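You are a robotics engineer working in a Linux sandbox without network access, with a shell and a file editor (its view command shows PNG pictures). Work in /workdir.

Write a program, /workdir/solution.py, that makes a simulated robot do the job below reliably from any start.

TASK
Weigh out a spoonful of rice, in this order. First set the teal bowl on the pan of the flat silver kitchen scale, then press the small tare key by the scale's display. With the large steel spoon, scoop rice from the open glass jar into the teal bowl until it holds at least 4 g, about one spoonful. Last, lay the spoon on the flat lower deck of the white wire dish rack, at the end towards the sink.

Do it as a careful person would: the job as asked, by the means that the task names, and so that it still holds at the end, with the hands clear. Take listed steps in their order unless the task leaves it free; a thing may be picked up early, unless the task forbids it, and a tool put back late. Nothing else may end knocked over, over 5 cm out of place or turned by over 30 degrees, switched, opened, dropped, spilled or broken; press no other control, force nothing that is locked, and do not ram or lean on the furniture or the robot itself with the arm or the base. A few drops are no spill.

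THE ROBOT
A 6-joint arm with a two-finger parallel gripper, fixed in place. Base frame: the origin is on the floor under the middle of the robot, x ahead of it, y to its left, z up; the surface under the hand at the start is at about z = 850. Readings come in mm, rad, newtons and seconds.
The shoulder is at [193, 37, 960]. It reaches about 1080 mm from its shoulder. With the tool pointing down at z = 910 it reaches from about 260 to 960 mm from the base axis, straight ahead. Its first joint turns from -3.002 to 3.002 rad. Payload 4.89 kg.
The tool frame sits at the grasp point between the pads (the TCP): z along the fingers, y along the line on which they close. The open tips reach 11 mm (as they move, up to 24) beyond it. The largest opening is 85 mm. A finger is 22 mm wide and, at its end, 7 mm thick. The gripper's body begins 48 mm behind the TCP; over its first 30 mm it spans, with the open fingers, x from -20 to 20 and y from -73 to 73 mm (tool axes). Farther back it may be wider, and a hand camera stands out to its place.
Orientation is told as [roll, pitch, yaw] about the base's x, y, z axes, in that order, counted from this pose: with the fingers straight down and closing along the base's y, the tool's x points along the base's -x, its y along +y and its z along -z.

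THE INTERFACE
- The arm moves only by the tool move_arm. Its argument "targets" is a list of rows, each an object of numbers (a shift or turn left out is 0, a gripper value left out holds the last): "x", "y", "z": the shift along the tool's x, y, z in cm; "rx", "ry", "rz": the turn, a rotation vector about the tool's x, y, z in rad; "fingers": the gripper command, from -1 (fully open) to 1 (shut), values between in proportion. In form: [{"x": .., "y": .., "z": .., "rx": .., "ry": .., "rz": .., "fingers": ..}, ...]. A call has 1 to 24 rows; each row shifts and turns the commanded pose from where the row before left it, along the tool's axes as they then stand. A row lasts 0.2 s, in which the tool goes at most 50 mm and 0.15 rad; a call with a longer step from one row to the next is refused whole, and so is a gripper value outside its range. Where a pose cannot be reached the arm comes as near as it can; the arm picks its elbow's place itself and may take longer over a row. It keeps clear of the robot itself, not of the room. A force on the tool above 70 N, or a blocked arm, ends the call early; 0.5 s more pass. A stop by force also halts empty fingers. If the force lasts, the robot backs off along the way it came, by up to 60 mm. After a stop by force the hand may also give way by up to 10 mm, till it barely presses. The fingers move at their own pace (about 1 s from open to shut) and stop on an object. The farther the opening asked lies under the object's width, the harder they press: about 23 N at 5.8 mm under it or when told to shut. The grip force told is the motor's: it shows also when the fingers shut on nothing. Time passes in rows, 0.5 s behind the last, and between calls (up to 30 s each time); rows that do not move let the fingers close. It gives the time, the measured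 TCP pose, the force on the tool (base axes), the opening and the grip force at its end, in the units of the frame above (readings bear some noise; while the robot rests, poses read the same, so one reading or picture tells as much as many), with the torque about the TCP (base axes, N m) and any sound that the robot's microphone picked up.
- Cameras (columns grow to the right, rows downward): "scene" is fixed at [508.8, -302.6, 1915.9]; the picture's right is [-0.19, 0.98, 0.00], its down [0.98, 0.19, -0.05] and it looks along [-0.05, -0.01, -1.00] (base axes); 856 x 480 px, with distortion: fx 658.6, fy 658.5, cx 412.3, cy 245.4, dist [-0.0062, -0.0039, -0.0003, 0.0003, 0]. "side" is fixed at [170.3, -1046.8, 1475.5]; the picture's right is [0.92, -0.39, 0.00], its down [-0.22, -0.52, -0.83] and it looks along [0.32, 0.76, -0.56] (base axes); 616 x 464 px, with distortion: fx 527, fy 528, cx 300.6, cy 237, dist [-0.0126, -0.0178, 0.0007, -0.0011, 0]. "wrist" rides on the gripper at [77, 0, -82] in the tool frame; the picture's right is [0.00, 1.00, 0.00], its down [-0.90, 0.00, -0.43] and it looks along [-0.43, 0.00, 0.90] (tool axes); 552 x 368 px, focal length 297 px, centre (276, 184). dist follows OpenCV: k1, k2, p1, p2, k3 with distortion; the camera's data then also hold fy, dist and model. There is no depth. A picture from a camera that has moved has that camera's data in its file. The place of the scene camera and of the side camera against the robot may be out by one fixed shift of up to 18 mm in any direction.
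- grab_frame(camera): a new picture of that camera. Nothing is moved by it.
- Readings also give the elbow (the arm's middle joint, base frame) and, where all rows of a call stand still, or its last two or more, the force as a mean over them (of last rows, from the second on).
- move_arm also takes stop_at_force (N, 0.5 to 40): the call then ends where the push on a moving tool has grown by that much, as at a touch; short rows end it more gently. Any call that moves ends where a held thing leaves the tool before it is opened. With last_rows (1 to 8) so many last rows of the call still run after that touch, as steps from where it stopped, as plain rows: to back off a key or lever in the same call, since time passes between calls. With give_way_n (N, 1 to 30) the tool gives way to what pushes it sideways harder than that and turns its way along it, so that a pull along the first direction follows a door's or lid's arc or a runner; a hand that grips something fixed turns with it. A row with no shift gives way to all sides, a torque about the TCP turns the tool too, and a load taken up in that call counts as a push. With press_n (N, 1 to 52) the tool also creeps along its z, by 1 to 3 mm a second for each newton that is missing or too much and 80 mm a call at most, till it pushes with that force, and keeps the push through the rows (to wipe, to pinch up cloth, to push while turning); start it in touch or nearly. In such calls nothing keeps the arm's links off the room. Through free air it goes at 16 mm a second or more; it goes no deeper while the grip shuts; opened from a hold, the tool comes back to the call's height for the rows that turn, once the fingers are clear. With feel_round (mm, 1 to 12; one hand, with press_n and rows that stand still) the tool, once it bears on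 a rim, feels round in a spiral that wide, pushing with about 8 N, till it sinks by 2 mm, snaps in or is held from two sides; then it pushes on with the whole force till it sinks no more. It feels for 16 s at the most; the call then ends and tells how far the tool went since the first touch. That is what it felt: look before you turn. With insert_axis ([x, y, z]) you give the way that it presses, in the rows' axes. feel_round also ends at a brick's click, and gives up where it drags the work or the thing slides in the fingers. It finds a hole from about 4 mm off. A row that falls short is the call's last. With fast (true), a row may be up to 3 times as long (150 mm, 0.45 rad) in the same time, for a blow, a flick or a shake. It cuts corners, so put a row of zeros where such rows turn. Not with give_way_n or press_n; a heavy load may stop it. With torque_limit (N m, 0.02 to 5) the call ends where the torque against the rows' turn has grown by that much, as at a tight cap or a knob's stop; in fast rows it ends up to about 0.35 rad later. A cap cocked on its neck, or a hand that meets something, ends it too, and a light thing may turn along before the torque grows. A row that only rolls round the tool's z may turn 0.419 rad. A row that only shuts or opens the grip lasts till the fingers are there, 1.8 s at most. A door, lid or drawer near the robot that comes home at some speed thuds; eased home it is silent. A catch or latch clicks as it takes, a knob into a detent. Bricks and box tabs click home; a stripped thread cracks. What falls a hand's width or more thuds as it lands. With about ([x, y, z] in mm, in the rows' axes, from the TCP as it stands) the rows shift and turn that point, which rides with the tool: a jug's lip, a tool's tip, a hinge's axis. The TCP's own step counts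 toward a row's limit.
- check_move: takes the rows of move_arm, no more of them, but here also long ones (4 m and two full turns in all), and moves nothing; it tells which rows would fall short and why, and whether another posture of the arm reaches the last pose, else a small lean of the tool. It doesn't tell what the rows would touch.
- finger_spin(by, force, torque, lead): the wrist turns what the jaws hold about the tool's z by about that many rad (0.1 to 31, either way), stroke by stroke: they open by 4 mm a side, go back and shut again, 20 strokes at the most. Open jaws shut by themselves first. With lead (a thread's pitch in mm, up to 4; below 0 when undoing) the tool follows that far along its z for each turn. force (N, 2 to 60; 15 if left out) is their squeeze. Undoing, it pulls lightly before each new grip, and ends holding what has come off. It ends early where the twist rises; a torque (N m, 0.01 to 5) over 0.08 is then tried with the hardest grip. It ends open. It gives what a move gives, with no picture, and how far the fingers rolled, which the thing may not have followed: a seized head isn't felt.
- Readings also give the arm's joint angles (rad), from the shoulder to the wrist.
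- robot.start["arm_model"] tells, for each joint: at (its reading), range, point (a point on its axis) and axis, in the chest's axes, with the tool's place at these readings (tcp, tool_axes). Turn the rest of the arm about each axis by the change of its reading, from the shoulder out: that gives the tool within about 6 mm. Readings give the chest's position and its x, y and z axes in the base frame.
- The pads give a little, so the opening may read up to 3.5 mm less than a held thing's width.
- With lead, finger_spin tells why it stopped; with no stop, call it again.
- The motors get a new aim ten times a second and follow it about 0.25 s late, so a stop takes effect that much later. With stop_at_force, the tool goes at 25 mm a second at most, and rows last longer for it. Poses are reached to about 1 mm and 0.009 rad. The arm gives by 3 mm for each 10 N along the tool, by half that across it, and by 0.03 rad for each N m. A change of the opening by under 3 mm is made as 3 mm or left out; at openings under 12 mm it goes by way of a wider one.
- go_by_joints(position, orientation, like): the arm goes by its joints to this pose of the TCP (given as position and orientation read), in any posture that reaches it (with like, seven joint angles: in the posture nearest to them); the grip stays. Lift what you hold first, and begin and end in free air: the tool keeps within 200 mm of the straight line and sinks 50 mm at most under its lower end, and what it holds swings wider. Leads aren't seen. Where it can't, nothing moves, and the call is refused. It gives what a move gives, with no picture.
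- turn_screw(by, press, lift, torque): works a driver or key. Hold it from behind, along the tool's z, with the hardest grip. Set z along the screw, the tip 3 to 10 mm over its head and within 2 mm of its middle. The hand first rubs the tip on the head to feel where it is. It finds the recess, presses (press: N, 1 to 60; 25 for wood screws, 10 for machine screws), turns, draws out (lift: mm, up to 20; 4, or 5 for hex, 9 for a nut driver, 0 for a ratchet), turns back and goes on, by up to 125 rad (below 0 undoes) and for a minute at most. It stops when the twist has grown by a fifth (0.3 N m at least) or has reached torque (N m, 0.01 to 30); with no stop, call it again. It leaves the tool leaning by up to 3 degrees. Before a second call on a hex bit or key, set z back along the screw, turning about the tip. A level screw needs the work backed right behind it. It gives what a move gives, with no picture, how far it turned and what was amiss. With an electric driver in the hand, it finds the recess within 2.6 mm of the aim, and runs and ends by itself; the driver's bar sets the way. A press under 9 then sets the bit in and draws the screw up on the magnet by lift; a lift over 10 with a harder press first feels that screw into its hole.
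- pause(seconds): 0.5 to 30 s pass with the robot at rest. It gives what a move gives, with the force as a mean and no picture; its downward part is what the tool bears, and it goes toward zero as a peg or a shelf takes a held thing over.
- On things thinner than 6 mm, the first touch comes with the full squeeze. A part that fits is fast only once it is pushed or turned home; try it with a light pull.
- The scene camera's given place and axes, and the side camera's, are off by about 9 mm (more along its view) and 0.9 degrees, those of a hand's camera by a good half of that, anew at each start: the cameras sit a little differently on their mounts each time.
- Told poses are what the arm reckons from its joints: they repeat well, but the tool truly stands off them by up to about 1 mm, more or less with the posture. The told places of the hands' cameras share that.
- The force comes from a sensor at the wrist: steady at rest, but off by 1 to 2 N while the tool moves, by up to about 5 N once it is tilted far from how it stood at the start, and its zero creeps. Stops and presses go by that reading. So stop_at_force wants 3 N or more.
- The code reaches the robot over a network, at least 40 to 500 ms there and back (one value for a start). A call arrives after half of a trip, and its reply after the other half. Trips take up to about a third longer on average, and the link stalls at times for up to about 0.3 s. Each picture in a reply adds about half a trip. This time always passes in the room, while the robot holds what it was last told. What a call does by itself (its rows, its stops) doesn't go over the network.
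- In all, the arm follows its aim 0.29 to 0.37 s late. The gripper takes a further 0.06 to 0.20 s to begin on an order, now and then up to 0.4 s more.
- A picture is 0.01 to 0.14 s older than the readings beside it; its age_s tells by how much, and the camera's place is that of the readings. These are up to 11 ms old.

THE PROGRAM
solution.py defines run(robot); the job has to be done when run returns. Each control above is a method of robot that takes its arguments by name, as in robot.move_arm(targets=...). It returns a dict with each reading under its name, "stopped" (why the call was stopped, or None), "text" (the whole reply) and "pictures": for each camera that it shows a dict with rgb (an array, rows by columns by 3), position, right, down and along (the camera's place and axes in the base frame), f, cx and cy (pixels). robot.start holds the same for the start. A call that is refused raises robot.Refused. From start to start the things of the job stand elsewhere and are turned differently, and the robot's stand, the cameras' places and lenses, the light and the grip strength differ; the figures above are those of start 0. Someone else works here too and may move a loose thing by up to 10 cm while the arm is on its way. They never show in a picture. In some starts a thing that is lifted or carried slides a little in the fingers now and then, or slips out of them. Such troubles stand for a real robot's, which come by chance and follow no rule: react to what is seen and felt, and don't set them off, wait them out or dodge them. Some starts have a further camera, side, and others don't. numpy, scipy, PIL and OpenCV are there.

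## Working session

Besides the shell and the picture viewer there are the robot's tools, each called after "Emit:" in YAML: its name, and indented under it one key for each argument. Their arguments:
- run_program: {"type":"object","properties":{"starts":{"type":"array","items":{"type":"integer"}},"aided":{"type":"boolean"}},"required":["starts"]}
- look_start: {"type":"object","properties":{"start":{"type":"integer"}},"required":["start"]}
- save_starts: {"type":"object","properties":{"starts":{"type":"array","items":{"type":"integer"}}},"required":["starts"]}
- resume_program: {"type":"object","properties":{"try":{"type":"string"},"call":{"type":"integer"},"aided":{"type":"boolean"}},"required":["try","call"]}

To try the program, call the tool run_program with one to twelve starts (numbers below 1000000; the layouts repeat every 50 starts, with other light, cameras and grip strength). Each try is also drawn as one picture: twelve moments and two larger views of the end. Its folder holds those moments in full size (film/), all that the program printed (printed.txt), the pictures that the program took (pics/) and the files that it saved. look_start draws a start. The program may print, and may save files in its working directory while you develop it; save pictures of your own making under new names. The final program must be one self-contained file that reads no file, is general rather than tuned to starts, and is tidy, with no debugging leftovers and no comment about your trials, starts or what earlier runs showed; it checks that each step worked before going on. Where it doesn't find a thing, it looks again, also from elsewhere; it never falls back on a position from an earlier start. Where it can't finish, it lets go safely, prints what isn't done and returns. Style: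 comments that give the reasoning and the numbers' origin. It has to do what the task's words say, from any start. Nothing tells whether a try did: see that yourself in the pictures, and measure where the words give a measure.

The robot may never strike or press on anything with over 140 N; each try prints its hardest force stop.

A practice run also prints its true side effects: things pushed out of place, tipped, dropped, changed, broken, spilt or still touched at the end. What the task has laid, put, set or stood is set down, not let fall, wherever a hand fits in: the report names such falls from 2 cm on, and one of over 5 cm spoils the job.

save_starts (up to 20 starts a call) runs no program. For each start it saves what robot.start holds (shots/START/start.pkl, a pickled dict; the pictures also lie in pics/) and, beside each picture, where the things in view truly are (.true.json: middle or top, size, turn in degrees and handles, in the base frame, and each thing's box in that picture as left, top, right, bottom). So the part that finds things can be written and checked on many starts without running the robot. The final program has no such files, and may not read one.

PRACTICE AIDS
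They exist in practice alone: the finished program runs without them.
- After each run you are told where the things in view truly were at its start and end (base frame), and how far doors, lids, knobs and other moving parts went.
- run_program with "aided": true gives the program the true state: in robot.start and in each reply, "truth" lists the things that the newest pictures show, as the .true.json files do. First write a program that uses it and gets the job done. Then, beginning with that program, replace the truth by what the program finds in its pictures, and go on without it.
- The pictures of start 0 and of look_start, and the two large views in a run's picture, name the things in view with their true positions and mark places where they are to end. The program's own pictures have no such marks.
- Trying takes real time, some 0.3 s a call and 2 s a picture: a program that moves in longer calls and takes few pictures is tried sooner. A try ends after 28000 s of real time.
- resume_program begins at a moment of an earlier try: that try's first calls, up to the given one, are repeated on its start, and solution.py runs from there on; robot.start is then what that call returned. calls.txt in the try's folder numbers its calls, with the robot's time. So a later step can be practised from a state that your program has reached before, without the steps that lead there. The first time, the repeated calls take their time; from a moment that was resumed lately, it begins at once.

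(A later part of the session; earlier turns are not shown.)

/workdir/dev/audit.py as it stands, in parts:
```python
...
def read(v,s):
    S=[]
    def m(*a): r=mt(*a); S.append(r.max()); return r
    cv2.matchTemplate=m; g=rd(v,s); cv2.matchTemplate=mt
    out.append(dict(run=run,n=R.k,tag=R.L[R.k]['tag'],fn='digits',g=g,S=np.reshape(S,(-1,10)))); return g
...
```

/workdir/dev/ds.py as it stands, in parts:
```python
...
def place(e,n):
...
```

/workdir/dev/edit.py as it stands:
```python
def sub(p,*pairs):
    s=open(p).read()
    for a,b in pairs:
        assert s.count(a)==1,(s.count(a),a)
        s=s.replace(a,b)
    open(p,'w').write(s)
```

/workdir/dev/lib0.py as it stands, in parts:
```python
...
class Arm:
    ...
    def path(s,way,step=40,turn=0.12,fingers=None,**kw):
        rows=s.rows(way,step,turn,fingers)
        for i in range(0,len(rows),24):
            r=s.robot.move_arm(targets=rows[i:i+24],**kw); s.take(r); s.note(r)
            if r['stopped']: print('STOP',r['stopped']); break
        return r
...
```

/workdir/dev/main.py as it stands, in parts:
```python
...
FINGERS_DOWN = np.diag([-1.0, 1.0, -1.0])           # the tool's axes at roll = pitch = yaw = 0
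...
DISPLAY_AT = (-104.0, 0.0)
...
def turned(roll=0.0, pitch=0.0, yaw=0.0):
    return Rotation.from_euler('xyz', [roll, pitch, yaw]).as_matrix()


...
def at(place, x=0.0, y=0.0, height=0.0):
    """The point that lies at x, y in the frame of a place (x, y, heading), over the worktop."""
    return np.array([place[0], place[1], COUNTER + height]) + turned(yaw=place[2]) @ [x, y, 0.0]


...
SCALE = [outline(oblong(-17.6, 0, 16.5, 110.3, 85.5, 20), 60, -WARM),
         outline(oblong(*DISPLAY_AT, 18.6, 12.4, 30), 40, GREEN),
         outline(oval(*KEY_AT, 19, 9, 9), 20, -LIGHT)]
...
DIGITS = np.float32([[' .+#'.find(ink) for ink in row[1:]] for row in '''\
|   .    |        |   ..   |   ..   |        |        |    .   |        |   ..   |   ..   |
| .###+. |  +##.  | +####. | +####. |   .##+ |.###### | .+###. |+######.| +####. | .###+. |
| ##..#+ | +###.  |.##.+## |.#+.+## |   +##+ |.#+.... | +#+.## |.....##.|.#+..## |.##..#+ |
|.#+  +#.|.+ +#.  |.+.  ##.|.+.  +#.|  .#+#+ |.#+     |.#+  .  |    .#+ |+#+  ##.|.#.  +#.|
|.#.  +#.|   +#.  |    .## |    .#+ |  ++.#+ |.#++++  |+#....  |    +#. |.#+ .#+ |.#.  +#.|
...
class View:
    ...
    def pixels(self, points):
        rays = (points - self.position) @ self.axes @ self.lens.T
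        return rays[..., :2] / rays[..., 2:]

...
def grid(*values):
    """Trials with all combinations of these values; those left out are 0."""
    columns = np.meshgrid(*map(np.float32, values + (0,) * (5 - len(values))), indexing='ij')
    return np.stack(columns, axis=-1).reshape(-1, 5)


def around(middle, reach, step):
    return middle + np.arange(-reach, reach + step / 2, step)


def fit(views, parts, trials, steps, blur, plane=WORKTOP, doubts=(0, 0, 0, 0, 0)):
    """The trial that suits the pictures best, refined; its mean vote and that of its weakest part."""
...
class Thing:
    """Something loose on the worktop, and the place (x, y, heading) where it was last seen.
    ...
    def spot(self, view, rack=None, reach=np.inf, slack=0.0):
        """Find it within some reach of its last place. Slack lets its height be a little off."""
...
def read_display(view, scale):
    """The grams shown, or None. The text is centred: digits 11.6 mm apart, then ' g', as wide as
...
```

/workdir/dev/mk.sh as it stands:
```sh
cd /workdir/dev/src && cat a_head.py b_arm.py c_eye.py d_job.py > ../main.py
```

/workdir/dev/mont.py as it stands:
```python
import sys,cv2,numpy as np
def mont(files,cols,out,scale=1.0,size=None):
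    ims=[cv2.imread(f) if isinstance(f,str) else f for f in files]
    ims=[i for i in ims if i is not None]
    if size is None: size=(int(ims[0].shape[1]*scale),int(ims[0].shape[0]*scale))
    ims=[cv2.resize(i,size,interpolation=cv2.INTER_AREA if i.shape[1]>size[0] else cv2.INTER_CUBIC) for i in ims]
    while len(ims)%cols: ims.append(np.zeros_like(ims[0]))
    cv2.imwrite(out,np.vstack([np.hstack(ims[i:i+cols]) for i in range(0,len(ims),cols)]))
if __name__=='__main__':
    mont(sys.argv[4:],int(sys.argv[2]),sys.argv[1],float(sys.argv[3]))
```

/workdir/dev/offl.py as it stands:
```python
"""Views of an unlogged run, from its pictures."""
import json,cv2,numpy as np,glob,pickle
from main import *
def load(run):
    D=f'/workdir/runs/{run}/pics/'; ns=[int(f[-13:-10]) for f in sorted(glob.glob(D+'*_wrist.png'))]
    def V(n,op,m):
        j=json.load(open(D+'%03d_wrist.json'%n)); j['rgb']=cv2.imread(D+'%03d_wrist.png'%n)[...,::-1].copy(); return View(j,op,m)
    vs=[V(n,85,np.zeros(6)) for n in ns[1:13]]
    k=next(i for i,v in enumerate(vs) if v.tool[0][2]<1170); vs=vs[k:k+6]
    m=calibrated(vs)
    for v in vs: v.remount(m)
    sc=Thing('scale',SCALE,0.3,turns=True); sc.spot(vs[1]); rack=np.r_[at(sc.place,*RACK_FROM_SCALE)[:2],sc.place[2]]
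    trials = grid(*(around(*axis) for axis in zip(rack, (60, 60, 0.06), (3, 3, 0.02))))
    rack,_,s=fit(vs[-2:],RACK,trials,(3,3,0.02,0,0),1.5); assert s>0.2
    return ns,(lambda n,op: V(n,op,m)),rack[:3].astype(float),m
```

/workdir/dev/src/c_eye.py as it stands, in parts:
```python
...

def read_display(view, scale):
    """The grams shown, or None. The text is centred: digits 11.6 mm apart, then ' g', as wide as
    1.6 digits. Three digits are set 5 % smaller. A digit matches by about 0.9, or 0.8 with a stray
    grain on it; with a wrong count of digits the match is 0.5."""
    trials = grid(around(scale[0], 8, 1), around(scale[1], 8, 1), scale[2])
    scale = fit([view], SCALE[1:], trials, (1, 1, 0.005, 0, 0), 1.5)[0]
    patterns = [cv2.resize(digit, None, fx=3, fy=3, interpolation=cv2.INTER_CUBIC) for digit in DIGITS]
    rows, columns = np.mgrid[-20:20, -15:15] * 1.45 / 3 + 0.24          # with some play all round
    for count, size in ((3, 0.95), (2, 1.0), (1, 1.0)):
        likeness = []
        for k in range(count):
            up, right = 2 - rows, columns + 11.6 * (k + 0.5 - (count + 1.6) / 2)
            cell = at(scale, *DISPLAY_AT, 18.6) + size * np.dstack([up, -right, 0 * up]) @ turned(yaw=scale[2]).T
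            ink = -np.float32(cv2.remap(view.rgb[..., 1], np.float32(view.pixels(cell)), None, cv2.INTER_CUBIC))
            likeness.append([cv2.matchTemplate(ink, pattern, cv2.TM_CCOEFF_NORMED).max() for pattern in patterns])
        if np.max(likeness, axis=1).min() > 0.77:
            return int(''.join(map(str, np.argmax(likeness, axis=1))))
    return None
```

View /workdir/dev/m1.png

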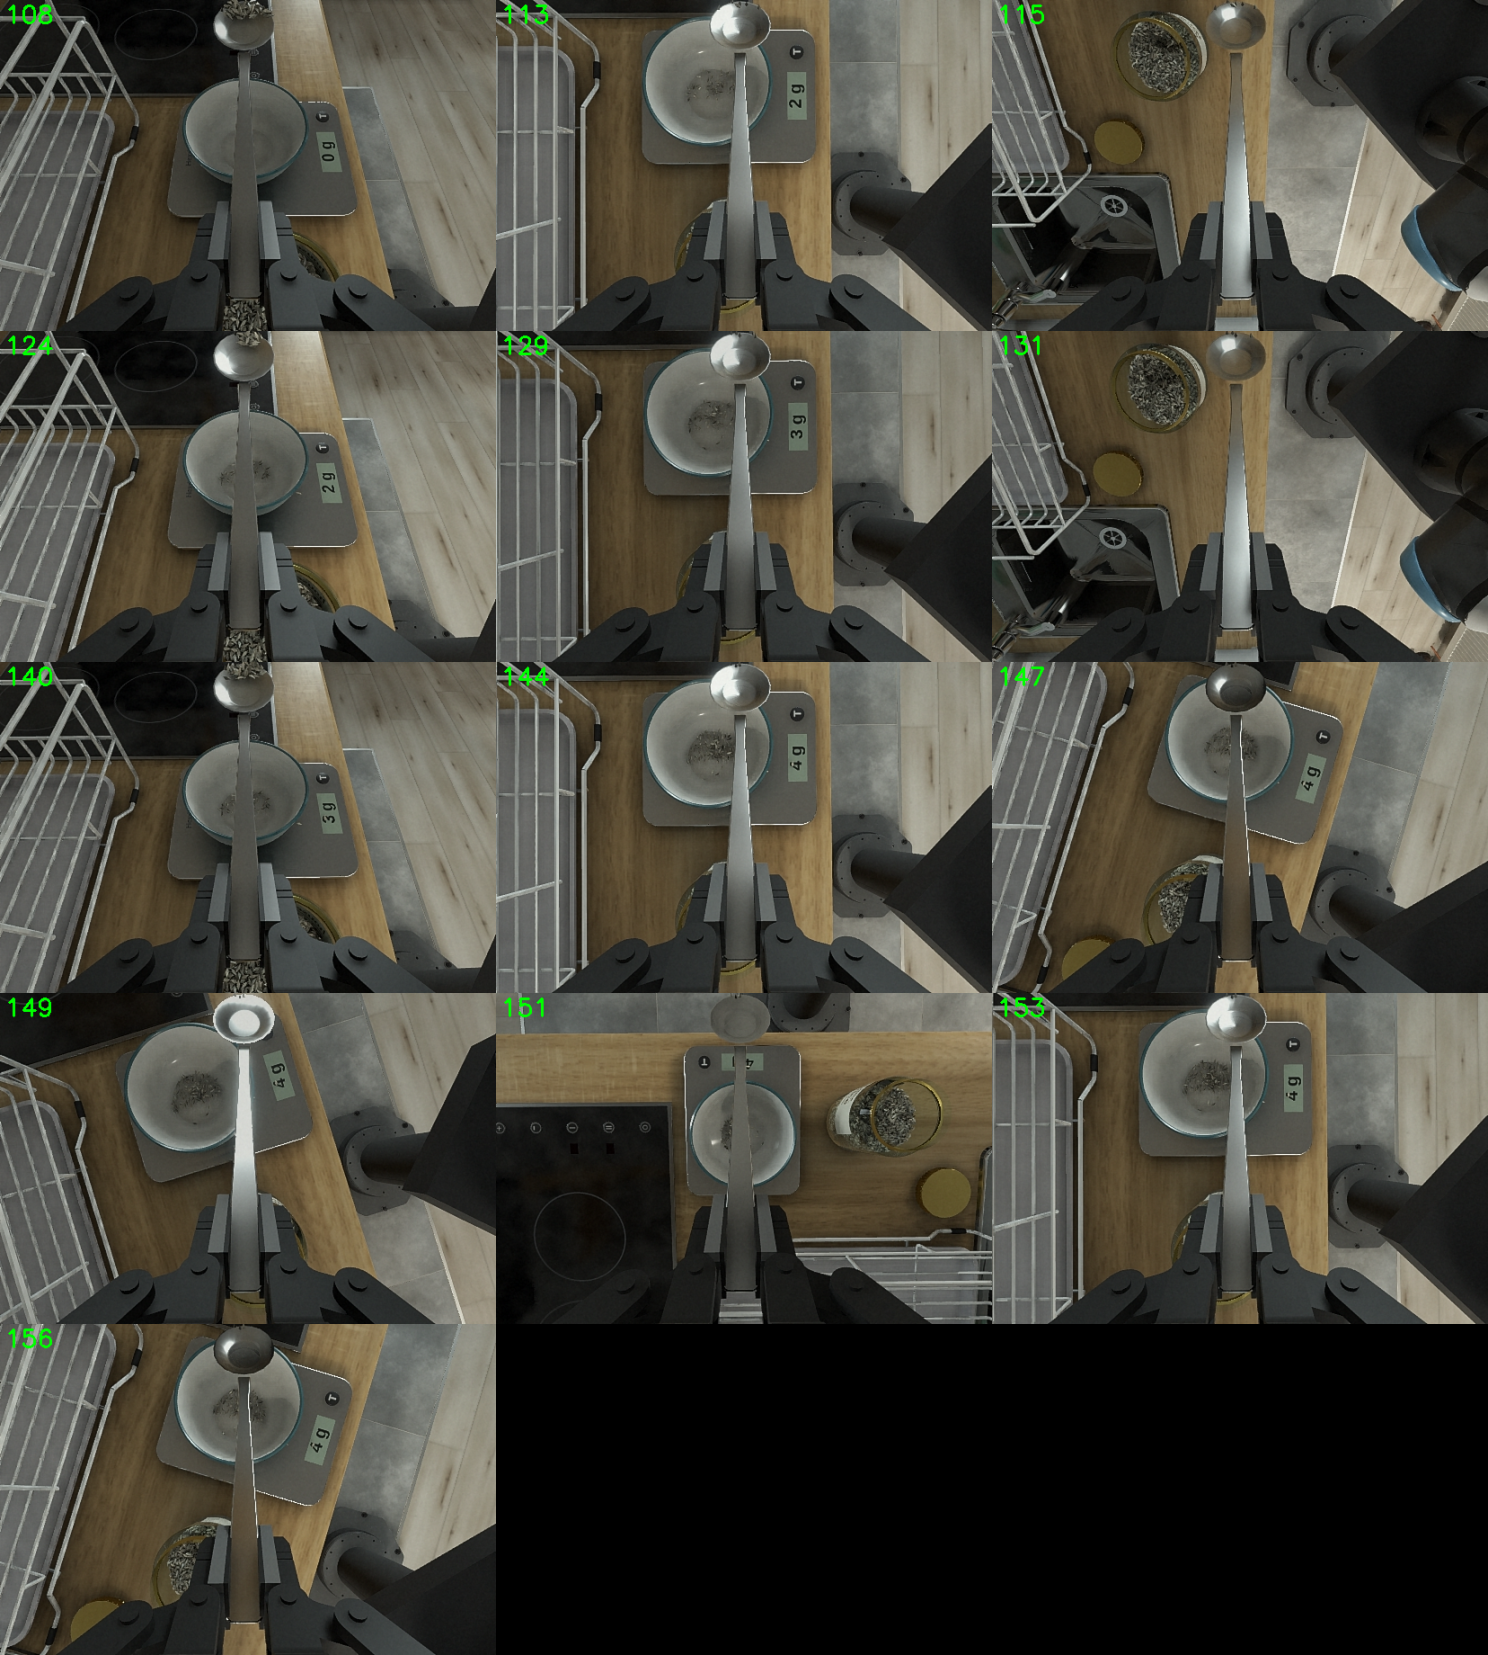

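```bash
cd /workdir/dev; sed -n 1,306p src/c_eye.py
```

```text
# ---------------------------------------------------------------- outlines

# Differences of logarithms don't depend on a camera's gain or colour cast. These weigh the
# logarithms of red, green and blue so that a faint but clear edge comes to about 1.
LIGHT = np.array([1.5, 1.5, 1.5])
WARM = np.array([7.0, 0.0, -7.0])       # wood against steel
GREEN = np.array([-12.0, 24.0, -12.0])  # the display against steel
TEAL = np.array([-7.0, 7.0, 0.0])       # the bowl's rim against wood and white
YELLOW = np.array([-2.0, 9.0, -7.0])    # the jar's ring against wood and rice
ANY = np.zeros(3)                       # steel mirrors whatever is around it


def outline(corners, count, colour):
    """Evenly spread probes on a line through corners (x, y, z). Each holds its place, the line's
    direction, and the colour that grows towards its left (the inside, going anticlockwise)."""
    corners = np.asarray(corners, float)
    run = np.r_[0, np.cumsum(np.linalg.norm(np.diff(corners, axis=0), axis=1))]
    marks = (np.arange(count) + 0.5) * run[-1] / count
    points, ahead = (np.array([np.interp(m, run, c) for c in corners.T]).T for m in (marks, marks + 0.01))
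    return np.c_[points, (ahead - points) / 0.01, np.tile(colour, (count, 1))]


def oval(x, y, z, long, wide, start=0.0, end=2 * np.pi):
    return [(x + long * np.cos(a), y + wide * np.sin(a), z) for a in np.linspace(start, end, 60)]


def oblong(x, y, z, long, wide, corner=0.1):
    corners = [p for k, (i, j) in enumerate(((1, 1), (-1, 1), (-1, -1), (1, -1))) for p in oval(
        x + i * (long - corner), y + j * (wide - corner), z, corner, corner, k * np.pi / 2, (k + 1) * np.pi / 2)]
    return corners + corners[:1]


def colourless(parts):
    return [np.c_[part[:, :6], 0 * part[:, 6:]] for part in parts]


def ring(height, inner, outer, colour):
    return [outline(oval(0, 0, height, r, r), 48, c) for r, c in ((inner, -colour), (outer, colour))]


def wire(start, end, count, radius):
    """Probes on both edges of a level white wire."""
    (x, y, _), (u, v, _) = start, end
    side = radius * np.array([v - y, x - u, 0]) / np.hypot(u - x, v - y)
    return np.vstack([outline([start + side, end + side], count, 2 * LIGHT),
                      outline([end - side, start - side], count, 2 * LIGHT)])


def spoon_parts(rim, neck):
    """The spoon's bowl and the two sides of its handle, with its rim and neck at these heights."""
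    side = np.array([(39, 4.4, neck), (25, 3.1, neck), (-94.7, 7, 3), (-94.7, 0, 3)])
    return [outline(oval(67.2, 0, rim, 28.2, 20.1, -2.9, 2.9), 44, -WARM),
            outline(side, 30, -WARM), outline(side[::-1] * (1, -1, 1), 30, -WARM)]


# The things as they look, part by part; the sizes are those that suit many pictures best.
SCALE = [outline(oblong(-17.6, 0, 16.5, 110.3, 85.5, 20), 60, -WARM),
         outline(oblong(*DISPLAY_AT, 18.6, 12.4, 30), 40, GREEN),
         outline(oval(*KEY_AT, 19, 9, 9), 20, -LIGHT)]
BOWL = ring(57.8, 64.3, 68.5, TEAL)
JAR = ring(132, 34.1, 38.4, YELLOW)
SPOON, SPOON_FACE_DOWN = spoon_parts(rim=7, neck=3), spoon_parts(rim=1, neck=5)
NECK = [outline([(-15, 3.4 * side, 3), (14, 2.6 * side, 3)], 24, ANY) for side in (-1, 1)]
HANDLE_END = outline([(-94, 2.5, 3), (-94, -2.5, 3)], 10, ANY)      # the part that shows between the pads
HANDLE_SCORE = 0.23                     # in front of the rack the handle gets about 0.4, bare wires 0.15
LID = [outline(oval(0, 0, 15, 38, 38), 48, YELLOW)]
RACK = [np.vstack([wire((x, -200, 51), (x, 95, 51), 4, 2.7) for x in 86.4 - 22.7 * np.arange(9)]),    # deck
        np.vstack([wire((-110, y, 48), (60, y, 48), 10, 2.5) for y in (-0.6, -200.5)]),     # its cross wires
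        wire((-139.6, -300, 152), (-139.6, 95, 152), 16, 3.2),                              # the rim's front
        wire((-120, 114.7, 152), (190, 114.7, 152), 24, 3.2)]                               # and its side

# The display's digits, from close-up pictures; a character is 1.45 mm square.
DIGITS = np.float32([[' .+#'.find(ink) for ink in row[1:]] for row in '''\
|   .    |        |   ..   |   ..   |        |        |    .   |        |   ..   |   ..   |
| .###+. |  +##.  | +####. | +####. |   .##+ |.###### | .+###. |+######.| +####. | .###+. |
| ##..#+ | +###.  |.##.+## |.#+.+## |   +##+ |.#+.... | +#+.## |.....##.|.#+..## |.##..#+ |
|.#+  +#.|.+ +#.  |.+.  ##.|.+.  +#.|  .#+#+ |.#+     |.#+  .  |    .#+ |+#+  ##.|.#.  +#.|
|.#.  +#.|   +#.  |    .## |    .#+ |  ++.#+ |.#++++  |+#....  |    +#. |.#+ .#+ |.#.  +#.|
|+#.  +#.|   +#.  |   .+#. |  .##+  | ++ .#+ |.#####+ |+#####+ |   .#+  | .###+. |.#+ .+#.|
|+#.  +#.|   +#.  |  .##+  |  .++#+ |.#. .#+ |...  +#.|+#+  +#.|   ##   |.#+..#+ | +#####.|
|.#.  +#.|   +#.  | .##.   |     +#.|+#+++#+.|     +#+|.#.  +#.|  .#+   |+#.  +#.|  .. +#.|
|.#+  +# |   +#.  |.##.    |++.  +#.|++++###+|.+.  +#.|.#+  +#.|  +#.   |+#.  +#.| ..  +#.|
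| +#++#+ | ..##+..|+##++++.|.##++##.|    .#+ |.#+++#+ | +#++## |  +#.   |.#+..##.|.##++#+ |
|  +##+  |.+#####+|+######.| .+##+. |    .#+ | .+##+. |  +##+. |  ++.   | .+##+. | .+##+  |
|        |        |        |        |        |        |        |        |        |        |'''.split('\n')
]).reshape(12, 10, 9)[..., :8].swapaxes(0, 1)


# ---------------------------------------------------------------- seeing

class View:
    """A picture of the wrist camera."""

    def __init__(self, picture, opening, mount):
        self.rgb, self.opening = picture['rgb'], opening
        self.lens = np.array([(picture['f'], 0, picture['cx']), (0, picture['f'], picture['cy']), (0, 0, 1)])
        self.told = np.array(picture['position']), np.array([picture[k] for k in ('right', 'down', 'along')]).T
        self.remount(mount)

    def remount(self, mount):
        """Correct the camera's told place by a shift and a turn along its own axes."""
        self.position = self.told[0] + self.told[1] @ mount[:3]
        self.axes = self.told[1] @ Rotation.from_rotvec(mount[3:]).as_matrix()
        tool_axes = self.told[1] @ CAMERA_AXES.T
        self.tool = self.told[0] - tool_axes @ CAMERA_AT, tool_axes
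        self.blurred = {}
        hidden = np.zeros(self.rgb.shape[:2], np.uint8)
        half = self.opening / 2
        for side in (-1, 1):            # each finger, and the links behind it
            for ends in ([(12, half - 1, half + 9, 26 - half / 4), (14, half - 1, half + 18, -30)],
                         [(20, half + 2, half + 27, -18 - half / 4), (22, half / 2, 78, -55)]):
                corners = [(i * x, side * y, z) for x, *ys, z in ends for y in ys for i in (-1, 1)]
                pixels = self.pixels(self.tool[0] + corners @ tool_axes.T)
                cv2.fillConvexPoly(hidden, cv2.convexHull(pixels.round().astype(np.int32)), 1)
        self.hidden = hidden > 0

    def without_floor(self, rack):
        """The same picture with all beyond the worktop's edge hidden."""
        inwards = np.cross(at(rack, COUNTER_EDGE) - self.position, towards(rack[2] + np.pi / 2))
        a, b, c = inwards @ self.axes @ np.linalg.inv(self.lens)
        rows, columns = np.indices(self.hidden.shape)
        view = copy.copy(self)
        view.hidden, view.blurred = self.hidden | (a * columns + b * rows + c < 0), {}
        return view

    def pixels(self, points):
        rays = (points - self.position) @ self.axes @ self.lens.T
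        return rays[..., :2] / rays[..., 2:]

    def colours(self, blur):
        """The logarithms of the colours, NaN where the hand hides the view."""
        if blur not in self.blurred:
            self.blurred[blur] = cv2.GaussianBlur(np.log(self.rgb.astype(np.float32) + 8), (0, 0), blur)
            self.blurred[blur][self.hidden] = np.nan
        return self.blurred[blur]

    def votes(self, shape, trials, blur, plane):
        """How well each probe of a shape meets its edge, from -1 to 1, for each trial. A trial is
        a place (x, y, heading) in a plane (origin, axes), a height and a slope along the shape."""
        x, y, heading, lift, slope = np.float32(trials).T[..., None]
        cos, sin = np.cos(heading), np.sin(heading)
        matrix = np.float32(self.lens @ self.axes.T @ np.c_[plane[1], plane[0] - self.position])

        def seen(points, whole):
            a, b, c = np.float32(points).T
            spot = cos * a - sin * b + whole * x, sin * a + cos * b + whole * y, c + slope * a + whole * lift
            return np.array([m[0] * spot[0] + m[1] * spot[1] + m[2] * spot[2] + whole * m[3] for m in matrix])

        rays, along = seen(shape[:, :3], 1), seen(shape[:, 3:6], 0)
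        middle = rays[:2] / np.maximum(rays[2], 1)
        along = along[:2] - middle * along[2]
        along *= 1.5 * blur / (np.hypot(*along) + 1e-6)
        across = np.array([along[1], -along[0]])

        def change(way):
            ahead, behind = (cv2.remap(self.colours(blur), *(middle + s * way), cv2.INTER_LINEAR,
                                       borderValue=(np.nan,) * 3) for s in (1, -1))
            return ahead - behind

        if shape[:, 6:].any():
            return bounded(np.einsum('tpc,pc->tp', change(across), np.float32(shape[:, 6:])))
        # With no colour given any edge will do, but not a speckle that changes along it as well.
        edge, speckle = (np.linalg.norm(change(way) @ np.float32([2 * LIGHT, WARM]).T, axis=2)
                         for way in (across, along))
        return (edge - speckle) / (1 + edge + speckle)


def bounded(step):
    return step / (1 + np.abs(step))


WORKTOP = COUNTER * UP, np.eye(3)


def grid(*values):
    """Trials with all combinations of these values; those left out are 0."""
    columns = np.meshgrid(*map(np.float32, values + (0,) * (5 - len(values))), indexing='ij')
    return np.stack(columns, axis=-1).reshape(-1, 5)


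def around(middle, reach, step):
    return middle + np.arange(-reach, reach + step / 2, step)


def fit(views, parts, trials, steps, blur, plane=WORKTOP, doubts=(0, 0, 0, 0, 0)):
    """The trial that suits the pictures best, refined; its mean vote and that of its weakest part."""
    shape = np.vstack(parts)

    def score(trials, blur, probes=shape, share=0.6):
        """Probes out of sight count against a trial only once less than a share is in sight."""
        scores = []
        for first in range(0, len(trials), 2000):
            votes = np.hstack([view.votes(probes, trials[first:first + 2000], blur, plane) for view in views])
            seen = np.isfinite(votes)
            scores.append(np.sum(votes, axis=1, where=seen) / np.maximum(seen.sum(axis=1), share * seen.shape[1]))
        return np.concatenate(scores) - np.square(trials) @ doubts

    if len(trials) > 20000:
        trials = trials[np.argsort(-score(trials, blur, shape[::7]))[:20000]]
    best = trials[np.argsort(-score(trials, blur))[:30]]
    random = np.random.default_rng(0)
    for k in range(14):                 # each of the best climbs by ever smaller steps
        cloud = best[:, None] + 0.6 * 0.85 ** k * np.multiply(steps, random.normal(size=(len(best), 16, 5)))
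        cloud[:, 0] = best
        scores = score(cloud.reshape(-1, 5), blur if k < 4 else 1.0).reshape(len(best), -1)
        best = cloud[np.arange(len(best)), scores.argmax(axis=1)]
    best = best[scores.max(axis=1).argmax()]
    ways = np.diag(steps)[np.nonzero(steps)]
    best += minimize(lambda shift: -score([best + shift @ ways], 1.0)[0], np.zeros(len(ways)), method='Nelder-Mead',
                     options={'initial_simplex': 0.2 * np.eye(len(ways) + 1, len(ways)), 'xatol': 0.01}).x @ ways
    return best, score([best], 1.0)[0], min(score([best], 1.0, part, 0.4)[0] for part in parts)


def calibrated(views):
    """The camera's true seat: the shift and turn that make the rays to the same speck of wood,
    tile or rice from different views meet."""
    specks = []
    for view in views:
        grey = cv2.createCLAHE(3, (6, 4)).apply(cv2.cvtColor(view.rgb, cv2.COLOR_RGB2GRAY))
        free = cv2.erode(np.uint8(~view.hidden), np.ones((31, 31), np.uint8))
        points, looks = cv2.SIFT_create(contrastThreshold=0.02).detectAndCompute(grey, free)
        rays = np.array([(*point.pt, 1) for point in points]) @ np.linalg.inv(view.lens).T
        specks.append((rays / np.linalg.norm(rays, axis=1)[:, None], looks))
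    pairs = [(i, j, specks[i][0][m.queryIdx], specks[j][0][m.trainIdx])
             for i, j in itertools.combinations(range(len(views)), 2)
             for m, runner_up in cv2.BFMatcher().knnMatch(specks[i][1], specks[j][1], k=2)
             if m.distance < 0.8 * runner_up.distance]
    first, second, rays_first, rays_second = map(np.array, zip(*pairs))
    places, axes = (np.array(told) for told in zip(*(view.told for view in views)))

    def misses(mount):
        """By how many pixels the rays of each pair miss each other, and if they meet in the room."""
        true_axes, true_places = axes @ Rotation.from_rotvec(mount[3:]).as_matrix(), places + axes @ mount[:3]
        a = np.einsum('nij,nj->ni', true_axes[first], rays_first)
        b = np.einsum('nij,nj->ni', true_axes[second], rays_second)
        normal, base = np.cross(a, b), true_places[second] - true_places[first]
        square = np.sum(normal ** 2, axis=1)
        depths = np.array([np.sum(np.cross(base, ray) * normal, axis=1) / square for ray in (b, a)])
        miss = np.sum(base * normal, axis=1) / np.sqrt(square) / np.hypot(*depths) * views[0].lens[0, 0]
        return miss, np.all((100 < depths) & (depths < 2000), axis=0) & (square > 0.003)

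    mount = np.zeros(6)
    miss, sound = misses(mount)
    sound &= np.abs(miss) < 12
    usual = np.repeat([10, 0.015], 3)   # about twice the errors that the description gives
    for tolerance in (3, 1, 0.4):
        mount = least_squares(lambda m: np.r_[misses(m)[0][sound], 0.3 * m / usual], mount,
                              loss='cauchy', f_scale=tolerance, x_scale=usual).x
    if np.sum(np.abs(misses(mount)[0][sound]) < 1) < 60:
        raise Stuck('the pictures have too little in common')
    return mount


class Thing:
    """Something loose on the worktop, and the place (x, y, heading) where it was last seen.
    The least score lies between those of the thing itself and of anything else in the room."""

    def __init__(self, name, parts, least_score, turns=False, juts=False, heights=(0.0,)):
        self.name, self.parts, self.least_score = name, parts, least_score
        self.turns, self.juts, self.heights = turns, juts, heights
        self.place = None

    def spot(self, view, rack=None, reach=np.inf, slack=0.0):
        """Find it within some reach of its last place. Slack lets its height be a little off."""
        if self.juts:                   # over the worktop's edge, steel hardly shows against the grey tiles
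            view = view.without_floor(rack)
        blur = 2.5 if self.turns else 1.5
        rows, columns = view.hidden.shape
        pixels = grid(np.arange(-40, columns + 40, 1.7 * blur), np.arange(-40, rows + 40, 1.7 * blur), 1)[:, :3]
        rays = pixels @ np.linalg.inv(view.lens).T @ view.axes.T
        rays = rays[rays[:, 2] < -0.3]
        trials = []
        for height in self.heights:
            depths = (COUNTER + height + self.parts[0][0, 2] - view.position[2]) / rays[:, 2:]
            spots = view.position + depths * rays
            if self.place is not None:
                spots = spots[np.hypot(*(spots[:, :2] - self.place[:2]).T) < reach]
            if rack is not None and not height:     # door handles and the rack's feet look like spoons
                x, y, _ = within(rack, spots).T
                spots = spots[(x > COUNTER_EDGE - BALANCE) & ((x < -170) | (np.abs(y + 100) > 240))]
            trials.append(np.c_[spots[:, :2], np.tile((0, height, 0), (len(spots), 1))])
        trials = np.float32(np.vstack(trials))
        if not len(trials):
            return False
        if self.turns:
            trials = (trials[:, None] + grid(0, 0, np.arange(64) * np.pi / 32)).reshape(-1, 5)
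        step = 1.7 * blur * np.median(depths) / view.lens[0, 0]
        found, mean, weakest = fit([view], self.parts, trials, (step, step, 0.08 * self.turns, slack, 0), blur)
        # Just where it was before, less will do: a part may be out of sight, or mirror the wood around it.
        unmoved = self.place is not None and apart(found, self.place) < SAME_PLACE
        # On the brink a whole part may be over the floor. The rest then scores 0.5 and more, other things there 0.45.
        on_brink = self.juts and within(rack, at(found))[0] < COUNTER_EDGE + 60 and mean > 0.48
        if (1.7 * mean if unmoved else weakest) < self.least_score and not on_brink:
            return False
        self.place = np.array(found[:3], float)
        return True


def find_in_hand(view, grip):
    """The grip as it is now, or None: the spoon may slide out a little, and pivot between the pads.
    In plain view its weakest part scores 0.25 and more."""
    tcp, tool_axes = view.tool
    origin, axes = (tool_axes @ part for part in seat_of(grip))
    if grip == RACK_GRIP:               # the spoon's bowl is out of the picture, unless it has swung far down
        trials = grid(0, around(0, 2, 0.2), 0, around(0, 20, 5))
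```

```bash
cd /workdir/dev; cat > t_disp.py <<'E'
import offl,sys
from main import *
from mont import mont
def cells(view, scale):
    trials = grid(around(scale[0], 8, 1), around(scale[1], 8, 1), scale[2])
    scale = fit([view], SCALE[1:], trials, (1, 1, 0.005, 0, 0), 1.5)[0]
    rows, columns = np.mgrid[-20:20, -15:15] * 1.45 / 3 + 0.24
    out={}
    for count, size in ((3, 0.95), (2, 1.0), (1, 1.0)):
        for k in range(count):
            up, right = 2 - rows, columns + 11.6 * (k + 0.5 - (count + 1.6) / 2)
            cell = at(scale, *DISPLAY_AT, 18.6) + size * np.dstack([up, -right, 0 * up]) @ turned(yaw=scale[2]).T
            out[count,k] = -np.float32(cv2.remap(view.rgb[..., 1], np.float32(view.pixels(cell)), None, cv2.INTER_CUBIC))
    rows, columns = np.mgrid[-60:60, -130:130] /4
    cell = at(scale, *DISPLAY_AT, 18.6) + np.dstack([-rows, -columns, 0 * rows]) @ turned(yaw=scale[2]).T
    return out,cv2.remap(view.rgb[...,::-1], np.float32(view.pixels(cell)), None, cv2.INTER_CUBIC)
patterns = [cv2.resize(digit, None, fx=3, fy=3, interpolation=cv2.INTER_CUBIC) for digit in DIGITS]
def like(ink): return np.array([cv2.matchTemplate(ink, p, cv2.TM_CCOEFF_NORMED).max() for p in patterns])
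if __name__=='__main__':
    ns,V,rack,m=offl.load('085_start221'); ims=[]
    for n in (113,129,140,144,147,149,153,156):
        v=V(n,11.9); sc=Thing('scale',SCALE,0.3,turns=True); print(n,sc.spot(v,rack),end=' ')
        c,im=cells(v,sc.place); ims.append(im); print(like(c[1,0]).round(2))
    mont(ims,4,'m1.png',1.4)
E
python3 t_disp.py
```

```text
113 True [0.37 0.43 0.94 0.65 0.15 0.3  0.29 0.56 0.49 0.52]
129 True [0.6  0.56 0.68 0.95 0.26 0.64 0.58 0.42 0.79 0.69]
140 True [0.49 0.44 0.59 0.82 0.14 0.7  0.54 0.33 0.64 0.62]
144 True [0.36 0.37 0.23 0.32 0.73 0.42 0.49 0.34 0.41 0.28]
147 True [0.34 0.34 0.2  0.27 0.71 0.37 0.47 0.33 0.38 0.24]
149 False Traceback (most recent call last):
  File "/workdir/dev/t_disp.py", line 23, in <module>
    c,im=cells(v,sc.place); ims.append(im); print(like(c[1,0]).round(2))
         ~~~~~^^^^^^^^^^^^
  File "/workdir/dev/t_disp.py", line 5, in cells
    trials = grid(around(scale[0], 8, 1), around(scale[1], 8, 1), scale[2])
                         ~~~~~^^^
TypeError: 'NoneType' object is not subscriptable
```

View /workdir/dev/m1.png

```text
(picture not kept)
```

```bash
cd /workdir/dev; sed -i 's/(113,129,140,144,147,149,153,156)/(113,129,140,144,147,153,156)/' t_disp.py; python3 t_disp.py; ls ../runs | tr '\n' ' ' | cut -c1-3000; nproc
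```

```text
113 True [0.37 0.43 0.94 0.65 0.15 0.3  0.29 0.56 0.49 0.52]
129 True [0.6  0.56 0.68 0.95 0.26 0.64 0.58 0.42 0.79 0.69]
140 True [0.49 0.44 0.59 0.82 0.14 0.7  0.54 0.33 0.64 0.62]
144 True [0.36 0.37 0.23 0.32 0.73 0.42 0.49 0.34 0.41 0.28]
147 True [0.34 0.34 0.2  0.27 0.71 0.37 0.47 0.33 0.38 0.24]
153 True [0.35 0.34 0.19 0.28 0.74 0.39 0.47 0.3  0.39 0.23]
156 True [0.32 0.39 0.21 0.27 0.77 0.36 0.43 0.36 0.35 0.22]
002_start0 003_start0 004_start0 005_start0 006_start0 007_start0 008_start0 009_start0 010_start0 011_start0 011_start1 011_start2 011_start3 012_start0 012_start1 013_start0 013_start1 014_start2 014_start3 014_start4 014_start5 015_start4 016_start0 017_start4 017_start5 017_start6 017_start7 017_start8 017_start9 018_start8 019_start4 019_start8 020_start4 020_start5 021_start4 021_start5 022_start4 023_start4 023_start9 024_start0 024_start1 024_start10 024_start11 024_start12 024_start13 024_start14 024_start2 024_start3 024_start5 024_start6 024_start7 025_start5 026_start2 026_start50 026_start55 026_start57 026_start62 026_start64 027_start15 027_start16 027_start17 027_start18 027_start19 027_start51 027_start53 027_start55 027_start56 027_start60 027_start62 027_start63 028_start18 029_start60 030_start0 031_start60 032_start18 033_start19 034_start16 034_start19 034_start54 034_start58 034_start59 034_start60 034_start61 034_start65 034_start66 034_start67 034_start68 034_start69 035_start58 036_start100 036_start101 036_start102 036_start103 036_start105 036_start106 036_start107 036_start108 036_start112 036_start113 036_start114 036_start54 037_start20 037_start21 037_start22 037_start23 037_start24 037_start25 037_start26 037_start27 037_start28 037_start29 038_start30 038_start31 038_start32 038_start33 038_start34 038_start35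 038_start36 038_start37 038_start38 038_start39 040_start30 040_start33 041_start30 042_start30 043_start30 044_start19 044_start30 044_start58 045_start30 046_start30 047_start30 048_start30 049_start30 050_start30 051_start30 052_start30 053_start30 054_start30 055_start30 056_start105 056_start107 056_start108 056_start110 056_start112 056_start114 056_start119 056_start121 056_start126 056_start130 056_start133 056_start134 057_start150 057_start153 057_start166 057_start168 057_start172 057_start173 057_start177 057_start179 057_start181 057_start185 057_start187 057_start189 058_start40 058_start41 058_start42 058_start43 058_start44 058_start45 058_start46 058_start47 058_start48 058_start49 059_start44 060_start47 061_start44 062_start44 063_start44 064_start44 065_start200 065_start201 065_start202 065_start203 065_start204 065_start205 065_start206 065_start207 065_start208 065_start209 066_start205 067_start205 068_start205 069_start205 070_start205 071_start205 072_start205 073_start205 074_start205 075_start205 076_start205 077_start205 078_start205 079_start205 080_start210 080_start211 080_start212 080_start213 080_start214 080_start215 080_start216 080_start217 080_start218 080_start219 081_start203 081_start210 081_start211 081_start214 081_start30 081_start34 081_start41 081_start46 081_start47 081_start58 082_start205 082_start211 082_start214 082_start33 082_start41 082_start44 082_start46 082_start47 083_start205 084_start205 085_start220 085_start221 085_start222 085_start223 085_start224 085_start225 085_start226 085_start227 085_start228 085_start229 
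2
```

View /workdir/dev/m1.png

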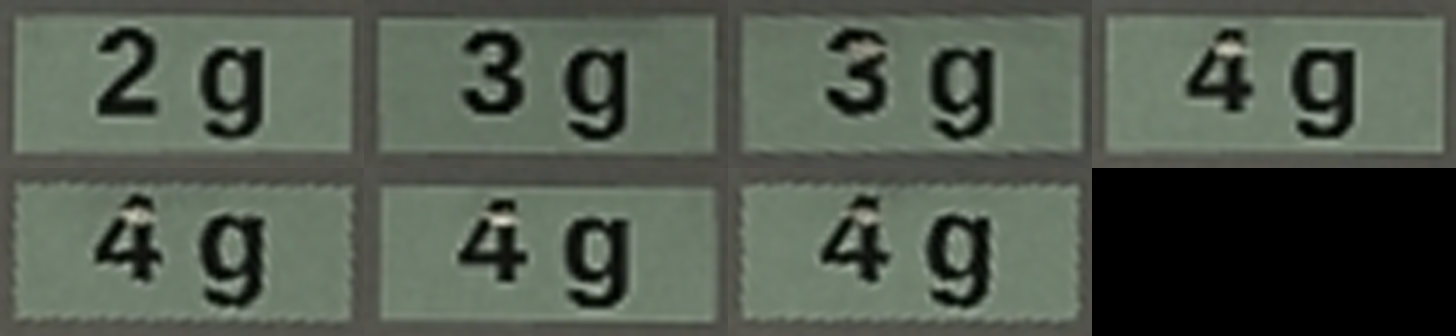

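```bash
cd /workdir/dev; cat > t_disp2.py <<'E'
import offl,sys,glob,pickle,os
from main import *
from multiprocessing import Pool
def one(run):
    try: ns,V,rack,m=offl.load(run)
    except Exception as e: return []
    sc=Thing('scale',SCALE,0.3,turns=True); out=[]
    for n in ns[8:]:
        v=V(n,11.9); r,p,y=Rotation.from_matrix(v.tool[1]@FINGERS_DOWN).as_euler('xyz')
        if abs(r)>0.02 or min(abs(p-0.45),abs(p-0.2))>0.012: continue
        if not sc.spot(v,rack,reach=120 if sc.place is not None else np.inf): continue
        trials = grid(around(sc.place[0], 8, 1), around(sc.place[1], 8, 1), sc.place[2])
        scale = fit([v], SCALE[1:], trials, (1, 1, 0.005, 0, 0), 1.5)[0]
        v.blurred={}
        out.append((run,n,v,sc.place.copy(),scale,read_display(v,sc.place))); v.blurred={}
    return out
if __name__=='__main__':
    cv2.setNumThreads(1)
    runs=[os.path.basename(r) for p in ('085','082','080','065') for r in sorted(glob.glob(f'../runs/{p}_*'))]
    with Pool(2) as P: R=sum(P.map(one,runs,1),[])
    pickle.dump(R,open('disp_set.pkl','wb')); print(len(R))
    for run in runs: print(run,[r[-1] for r in R if r[0]==run])
E
time OMP_NUM_THREADS=1 python3 t_disp2.py
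```

```text
291
085_start220 [260, 0, 0, 0, 2, 4, 4, 6]
085_start221 [260, 0, 0, 2, 3, None, None, None, None, None]
085_start222 [260, 0, 0, 2, 4, 5]
085_start223 [260, 0, 0, 0, 3, 4, 5]
085_start224 [260, 0, 0, 0, 2, 3, 4, 6]
085_start225 [260, 0, 0, 2, 4, 6]
085_start226 [260, 0, 0, 0, 3, 5]
085_start227 [260, 0, 0, 2, 2, 3, 4, 6]
085_start228 [260, 0, 0, 0, 3, 4, 5]
085_start229 [260, 0, 0, 0, 2, 3, 3, 4, 5]
082_start205 [260, 0, 0, 2, 3, 5]
082_start211 [260, 0, 0, 0, 2, 2, 3, 4, 5]
082_start214 [260, 0, 0, 2, 5]
082_start33 [260, 0, 0, 0, 2, 3, 4, 6]
082_start41 [260, 0, 0, 0, 2, 3, 5]
082_start44 [260, 0, 0, 0, 3, 5]
082_start46 [260, 0, 0, 0, 2, 3, 5]
082_start47 [260, 0, 0, 0, 0, 0, 2, 2, 3, 5]
080_start210 [260, 0, 0, 2, 2, 3, 4, 6]
080_start211 [227, 0, 0, 0, 0, 2, 3, 4, 5]
080_start212 [260, 0, 0, 0, 2, 3, 5]
080_start213 [260, 0, 0, 0, 2, 4, 4, 5]
080_start214 [260, 0, 0, 0, 0, 3, 4, None, 5]
080_start215 [260, 0, 0, 0, 2, None, 3, 3, 4, 4, 5]
080_start216 [260, 0, 0, 0, 2, 3, None, 4, 4, 6]
080_start217 [260, 0, 0, 2, 3, 4, 5]
080_start218 [260, 0, 0, 0, 2, 4, 5]
080_start219 [260, 0, 0, 2, 4, 5]
065_start200 [260, 0, 0, 2, 4, 5]
065_start201 [260, 0, 0, 0, 2, 3, 3, 4, 5]
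065_start202 [260, 0, 0, 2, 4, 4, 4, 5]
065_start203 [260, 0, 0, 2, 3, 4, 6]
065_start204 [260, 0, 0, 2, 3, 4, 5]
065_start205 [260, 0, 0]
065_start206 [260, 0, 0, 0, 0, 0, 2, 3, 4, 5]
065_start207 [260, 0, 0, 0, 0, 2, 3, 5]
065_start208 [260, 0, 0, 0, 2, 3, 3, 3, 4, 4, 6]
065_start209 [260, 0, 0, 0, 3, 4, 5]
real	2m11.099s
user	4m7.649s
sys	0m2.226s
```

```bash
cd /workdir/dev; cat > t_disp3.py <<'E'
import pickle
from main import *
from mont import mont
R=pickle.load(open('disp_set.pkl','rb'))
def cell(view,scale,count,k,size):
    rows, columns = np.mgrid[-20:20, -15:15] * 1.45 / 3 + 0.24
    up, right = 2 - rows, columns + 11.6 * (k + 0.5 - (count + 1.6) / 2)
    c = at(scale, *DISPLAY_AT, 18.6) + size * np.dstack([up, -right, 0 * up]) @ turned(yaw=scale[2]).T
    return np.float32(cv2.remap(view.rgb, np.float32(view.pixels(c)), None, cv2.INTER_CUBIC))
if __name__=='__main__':
    out=[]
    for run,n,v,p,s,g in R:
        c=cell(v,s,1,0,1.0); r,gr,b=c.transpose(2,0,1)
        ex=(r-gr*np.median(r)/np.median(gr))/np.median(gr)
        out.append((ex.max(),run,n,g,c,ex))
    out.sort(key=lambda o:-o[0])
    print(np.percentile([o[0] for o in out],[10,50,75,90,95]).round(3))
    for o in out[:24]: print(round(o[0],3),*o[1:4])
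    mont([np.hstack([np.uint8(o[4][...,::-1].clip(0,255)),np.uint8(np.dstack([o[5]*1000+100]*3).clip(0,255))]) for o in out[:24]+[o for o in out if o[3] is None]],8,'m1.png',3)
E
python3 t_disp3.py
```

```text
[nan nan nan nan nan]
0.188 085_start221 153 None
0.158 085_start221 144 None
0.148 085_start221 147 None
0.147 085_start221 149 None
0.14 085_start221 156 None
0.086 080_start213 128 2
0.084 085_start221 113 2
0.074 085_start221 129 3
0.067 080_start213 112 0
0.067 080_start213 159 4
0.067 085_start226 60 0
0.065 085_start220 129 2
0.064 080_start213 143 4
0.064 085_start220 145 4
0.059 080_start213 174 5
0.058 085_start220 113 0
0.057 085_start224 173 6
0.054 085_start220 60 0
0.054 085_start224 158 4
0.053 080_start213 57 0
0.052 085_start220 61 0
0.052 082_start205 57 0
0.051 085_start220 160 4
0.051 080_start213 56 0/workdir/dev/t_disp3.py:14: RuntimeWarning: invalid value encountered in divide
  ex=(r-gr*np.median(r)/np.median(gr))/np.median(gr)
/workdir/dev/t_disp3.py:19: RuntimeWarning: invalid value encountered in cast
  mont([np.hstack([np.uint8(o[4][...,::-1].clip(0,255)),np.uint8(np.dstack([o[5]*1000+100]*3).clip(0,255))]) for o in out[:24]+[o for o in out if o[3] is None]],8,'m1.png',3)
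```

View /workdir/dev/m1.png

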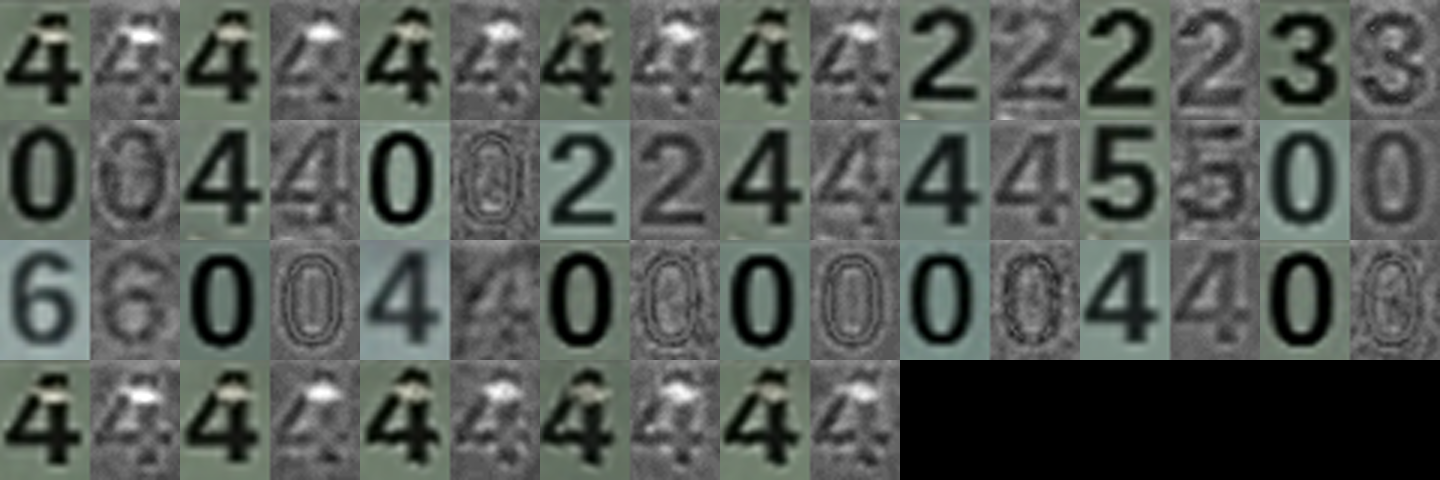

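```bash
cd /workdir/dev; python3 - <<'E'
from edit import sub
s=open('src/c_eye.py').read()
i=s.index('def read_display')
s=s[:i]+'''def likeness_to_digits(cell):
    """How well each digit matches a cell of the display, with 2 mm of play all round. Stray grains
    are left out: they are redder than the display by 0.15 of its brightness, its noise by 0.05."""
    red, green, _ = np.float32(cell).transpose(2, 0, 1) + 1
    grains = red - green * np.median(red / green) > 0.07 * np.median(green)
    clear = 1 - cv2.dilate(np.uint8(grains), np.ones((3, 3), np.uint8))
    patterns = (np.pad(cv2.resize(digit, None, fx=3, fy=3, interpolation=cv2.INTER_CUBIC), 4) for digit in DIGITS)
    matches = [cv2.matchTemplate(pattern, -green, cv2.TM_CCOEFF_NORMED, mask=clear) for pattern in patterns]
    return np.nan_to_num(matches, posinf=0).max(axis=(1, 2))


def read_display(view, scale):
    """The grams shown, or None. The text is centred: digits 11.6 mm apart, then ' g', as wide as
    1.6 digits. Three digits are set 5 % smaller. A digit matches by about 0.9, or 0.8 with a stray
    grain's shadow on it; with a wrong count of digits the match is 0.5."""
    trials = grid(around(scale[0], 8, 1), around(scale[1], 8, 1), scale[2])
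    scale = fit([view], SCALE[1:], trials, (1, 1, 0.005, 0, 0), 1.5)[0]
    rows, columns = np.mgrid[-18:18, -12:12] * 1.45 / 3 + 0.24
    for count, size in ((3, 0.95), (2, 1.0), (1, 1.0)):
        likeness = []
        for k in range(count):
            up, right = 2 - rows, columns + 11.6 * (k + 0.5 - (count + 1.6) / 2)
            cell = at(scale, *DISPLAY_AT, 18.6) + size * np.dstack([up, -right, 0 * up]) @ turned(yaw=scale[2]).T
            cell = cv2.remap(view.rgb, np.float32(view.pixels(cell)), None, cv2.INTER_CUBIC)
            likeness.append(likeness_to_digits(cell))
        if np.max(likeness, axis=1).min() > 0.77:
            return int(''.join(map(str, np.argmax(likeness, axis=1))))
    return None
'''
open('src/c_eye.py','w').write(s)
E
sh mk.sh; cat > t_disp4.py <<'E'
from t_disp3 import *
from t_disp import like
import collections
rng=np.random.default_rng(0)
def new(c): return likeness_to_digits(c[2:-2,3:-3])
def old(c): return like(-c[...,1])
good=[];wrong=[]
for run,n,v,p,s,g in R:
    L={cnt:np.array([new(cell(v,s,cnt,k,sz)) for k in range(cnt)]) for cnt,sz in ((3,.95),(2,1),(1,1))}
    sc={c:l.max(axis=1).min() for c,l in L.items()}; c=max(sc,key=sc.get); val=int(''.join(map(str,L[c].argmax(axis=1))))
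    if val!=g: print(run,n,g,val,{k:round(float(x),2) for k,x in sc.items()})
    if g is not None: good.append(sc[c]); wrong.append(max(x for k,x in sc.items() if k>c or k==0) if c<3 else 0)
print('good',np.percentile(good,[0,1,10,50]).round(2),'wrong count',np.percentile(wrong,[50,90,100]).round(2))
def grain(c):
    c=c.copy(); bg=np.percentile(c.reshape(-1,3),70,axis=0); m=np.zeros(c.shape[:2],np.float32)
    cv2.ellipse(m,((rng.uniform(4,26),rng.uniform(3,36)),(13,5),rng.uniform(0,180)),1,-1)
    m=cv2.GaussianBlur(m,(0,0),1.0)[...,None]; sh=np.roll(m,rng.integers(-3,4,2),(0,1))
    c*=1-rng.uniform(0,0.5)*sh
    return c*(1-m)+m*bg*np.array([1.16,1,1.0])*rng.uniform(0.6,1.25)
for k in (1,2,3):
    T=collections.Counter()
    for run,n,v,p,s,g in R:
        if g is None or g>9: continue
        for _ in range(4):
            c=cell(v,s,1,0,1)
            for _ in range(k): c=grain(c)
            for name,f in (('old',old),('new',new)):
                l=f(c)
                for th in (0.77,0.7):
                    T[name,th,'none' if l.max()<=th else 'ok' if l.argmax()==g else 'bad' if (l.argmax()>=5)>(g>=4) else 'off']+=1
    print(k,sorted(T.items()))
E
python3 t_disp4.py
```

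```text
085_start221 144 None 4 {3: 0.3, 2: 0.42, 1: 0.94}
085_start221 147 None 4 {3: 0.37, 2: 0.39, 1: 0.93}
085_start221 149 None 4 {3: 0.36, 2: 0.34, 1: 0.91}
085_start221 153 None 4 {3: 0.24, 2: 0.36, 1: 0.95}
085_start221 156 None 4 {3: 0.33, 2: 0.41, 1: 0.92}
080_start214 207 None 400 {3: 0.0, 2: 0.0, 1: 0.0}
080_start215 141 None 0 {3: 0.0, 2: 0.0, 1: 0.0}
080_start216 209 None 0 {3: 0.0, 2: 0.0, 1: 0.0}
good [0.88 0.88 0.93 0.95] wrong count [0.43 0.52 0.64]Traceback (most recent call last):
  File "/workdir/dev/t_disp4.py", line 28, in <module>
    l=f(c)
  File "/workdir/dev/t_disp4.py", line 6, in old
    def old(c): return like(-c[...,1])
                       ~~~~^^^^^^^^^^^
  File "/workdir/dev/t_disp.py", line 18, in like
    def like(ink): return np.array([cv2.matchTemplate(ink, p, cv2.TM_CCOEFF_NORMED).max() for p in patterns])
                                    ~~~~~~~~~~~~~~~~~^^^^^^^^^^^^^^^^^^^^^^^^^^^^^^
cv2.error: OpenCV(4.12.0) /io/opencv/modules/imgproc/src/templmatch.cpp:1168: error: (-215:Assertion failed) (depth == CV_8U || depth == CV_32F) && type == _templ.type() && _img.dims() <= 2 in function 'matchTemplate'
```

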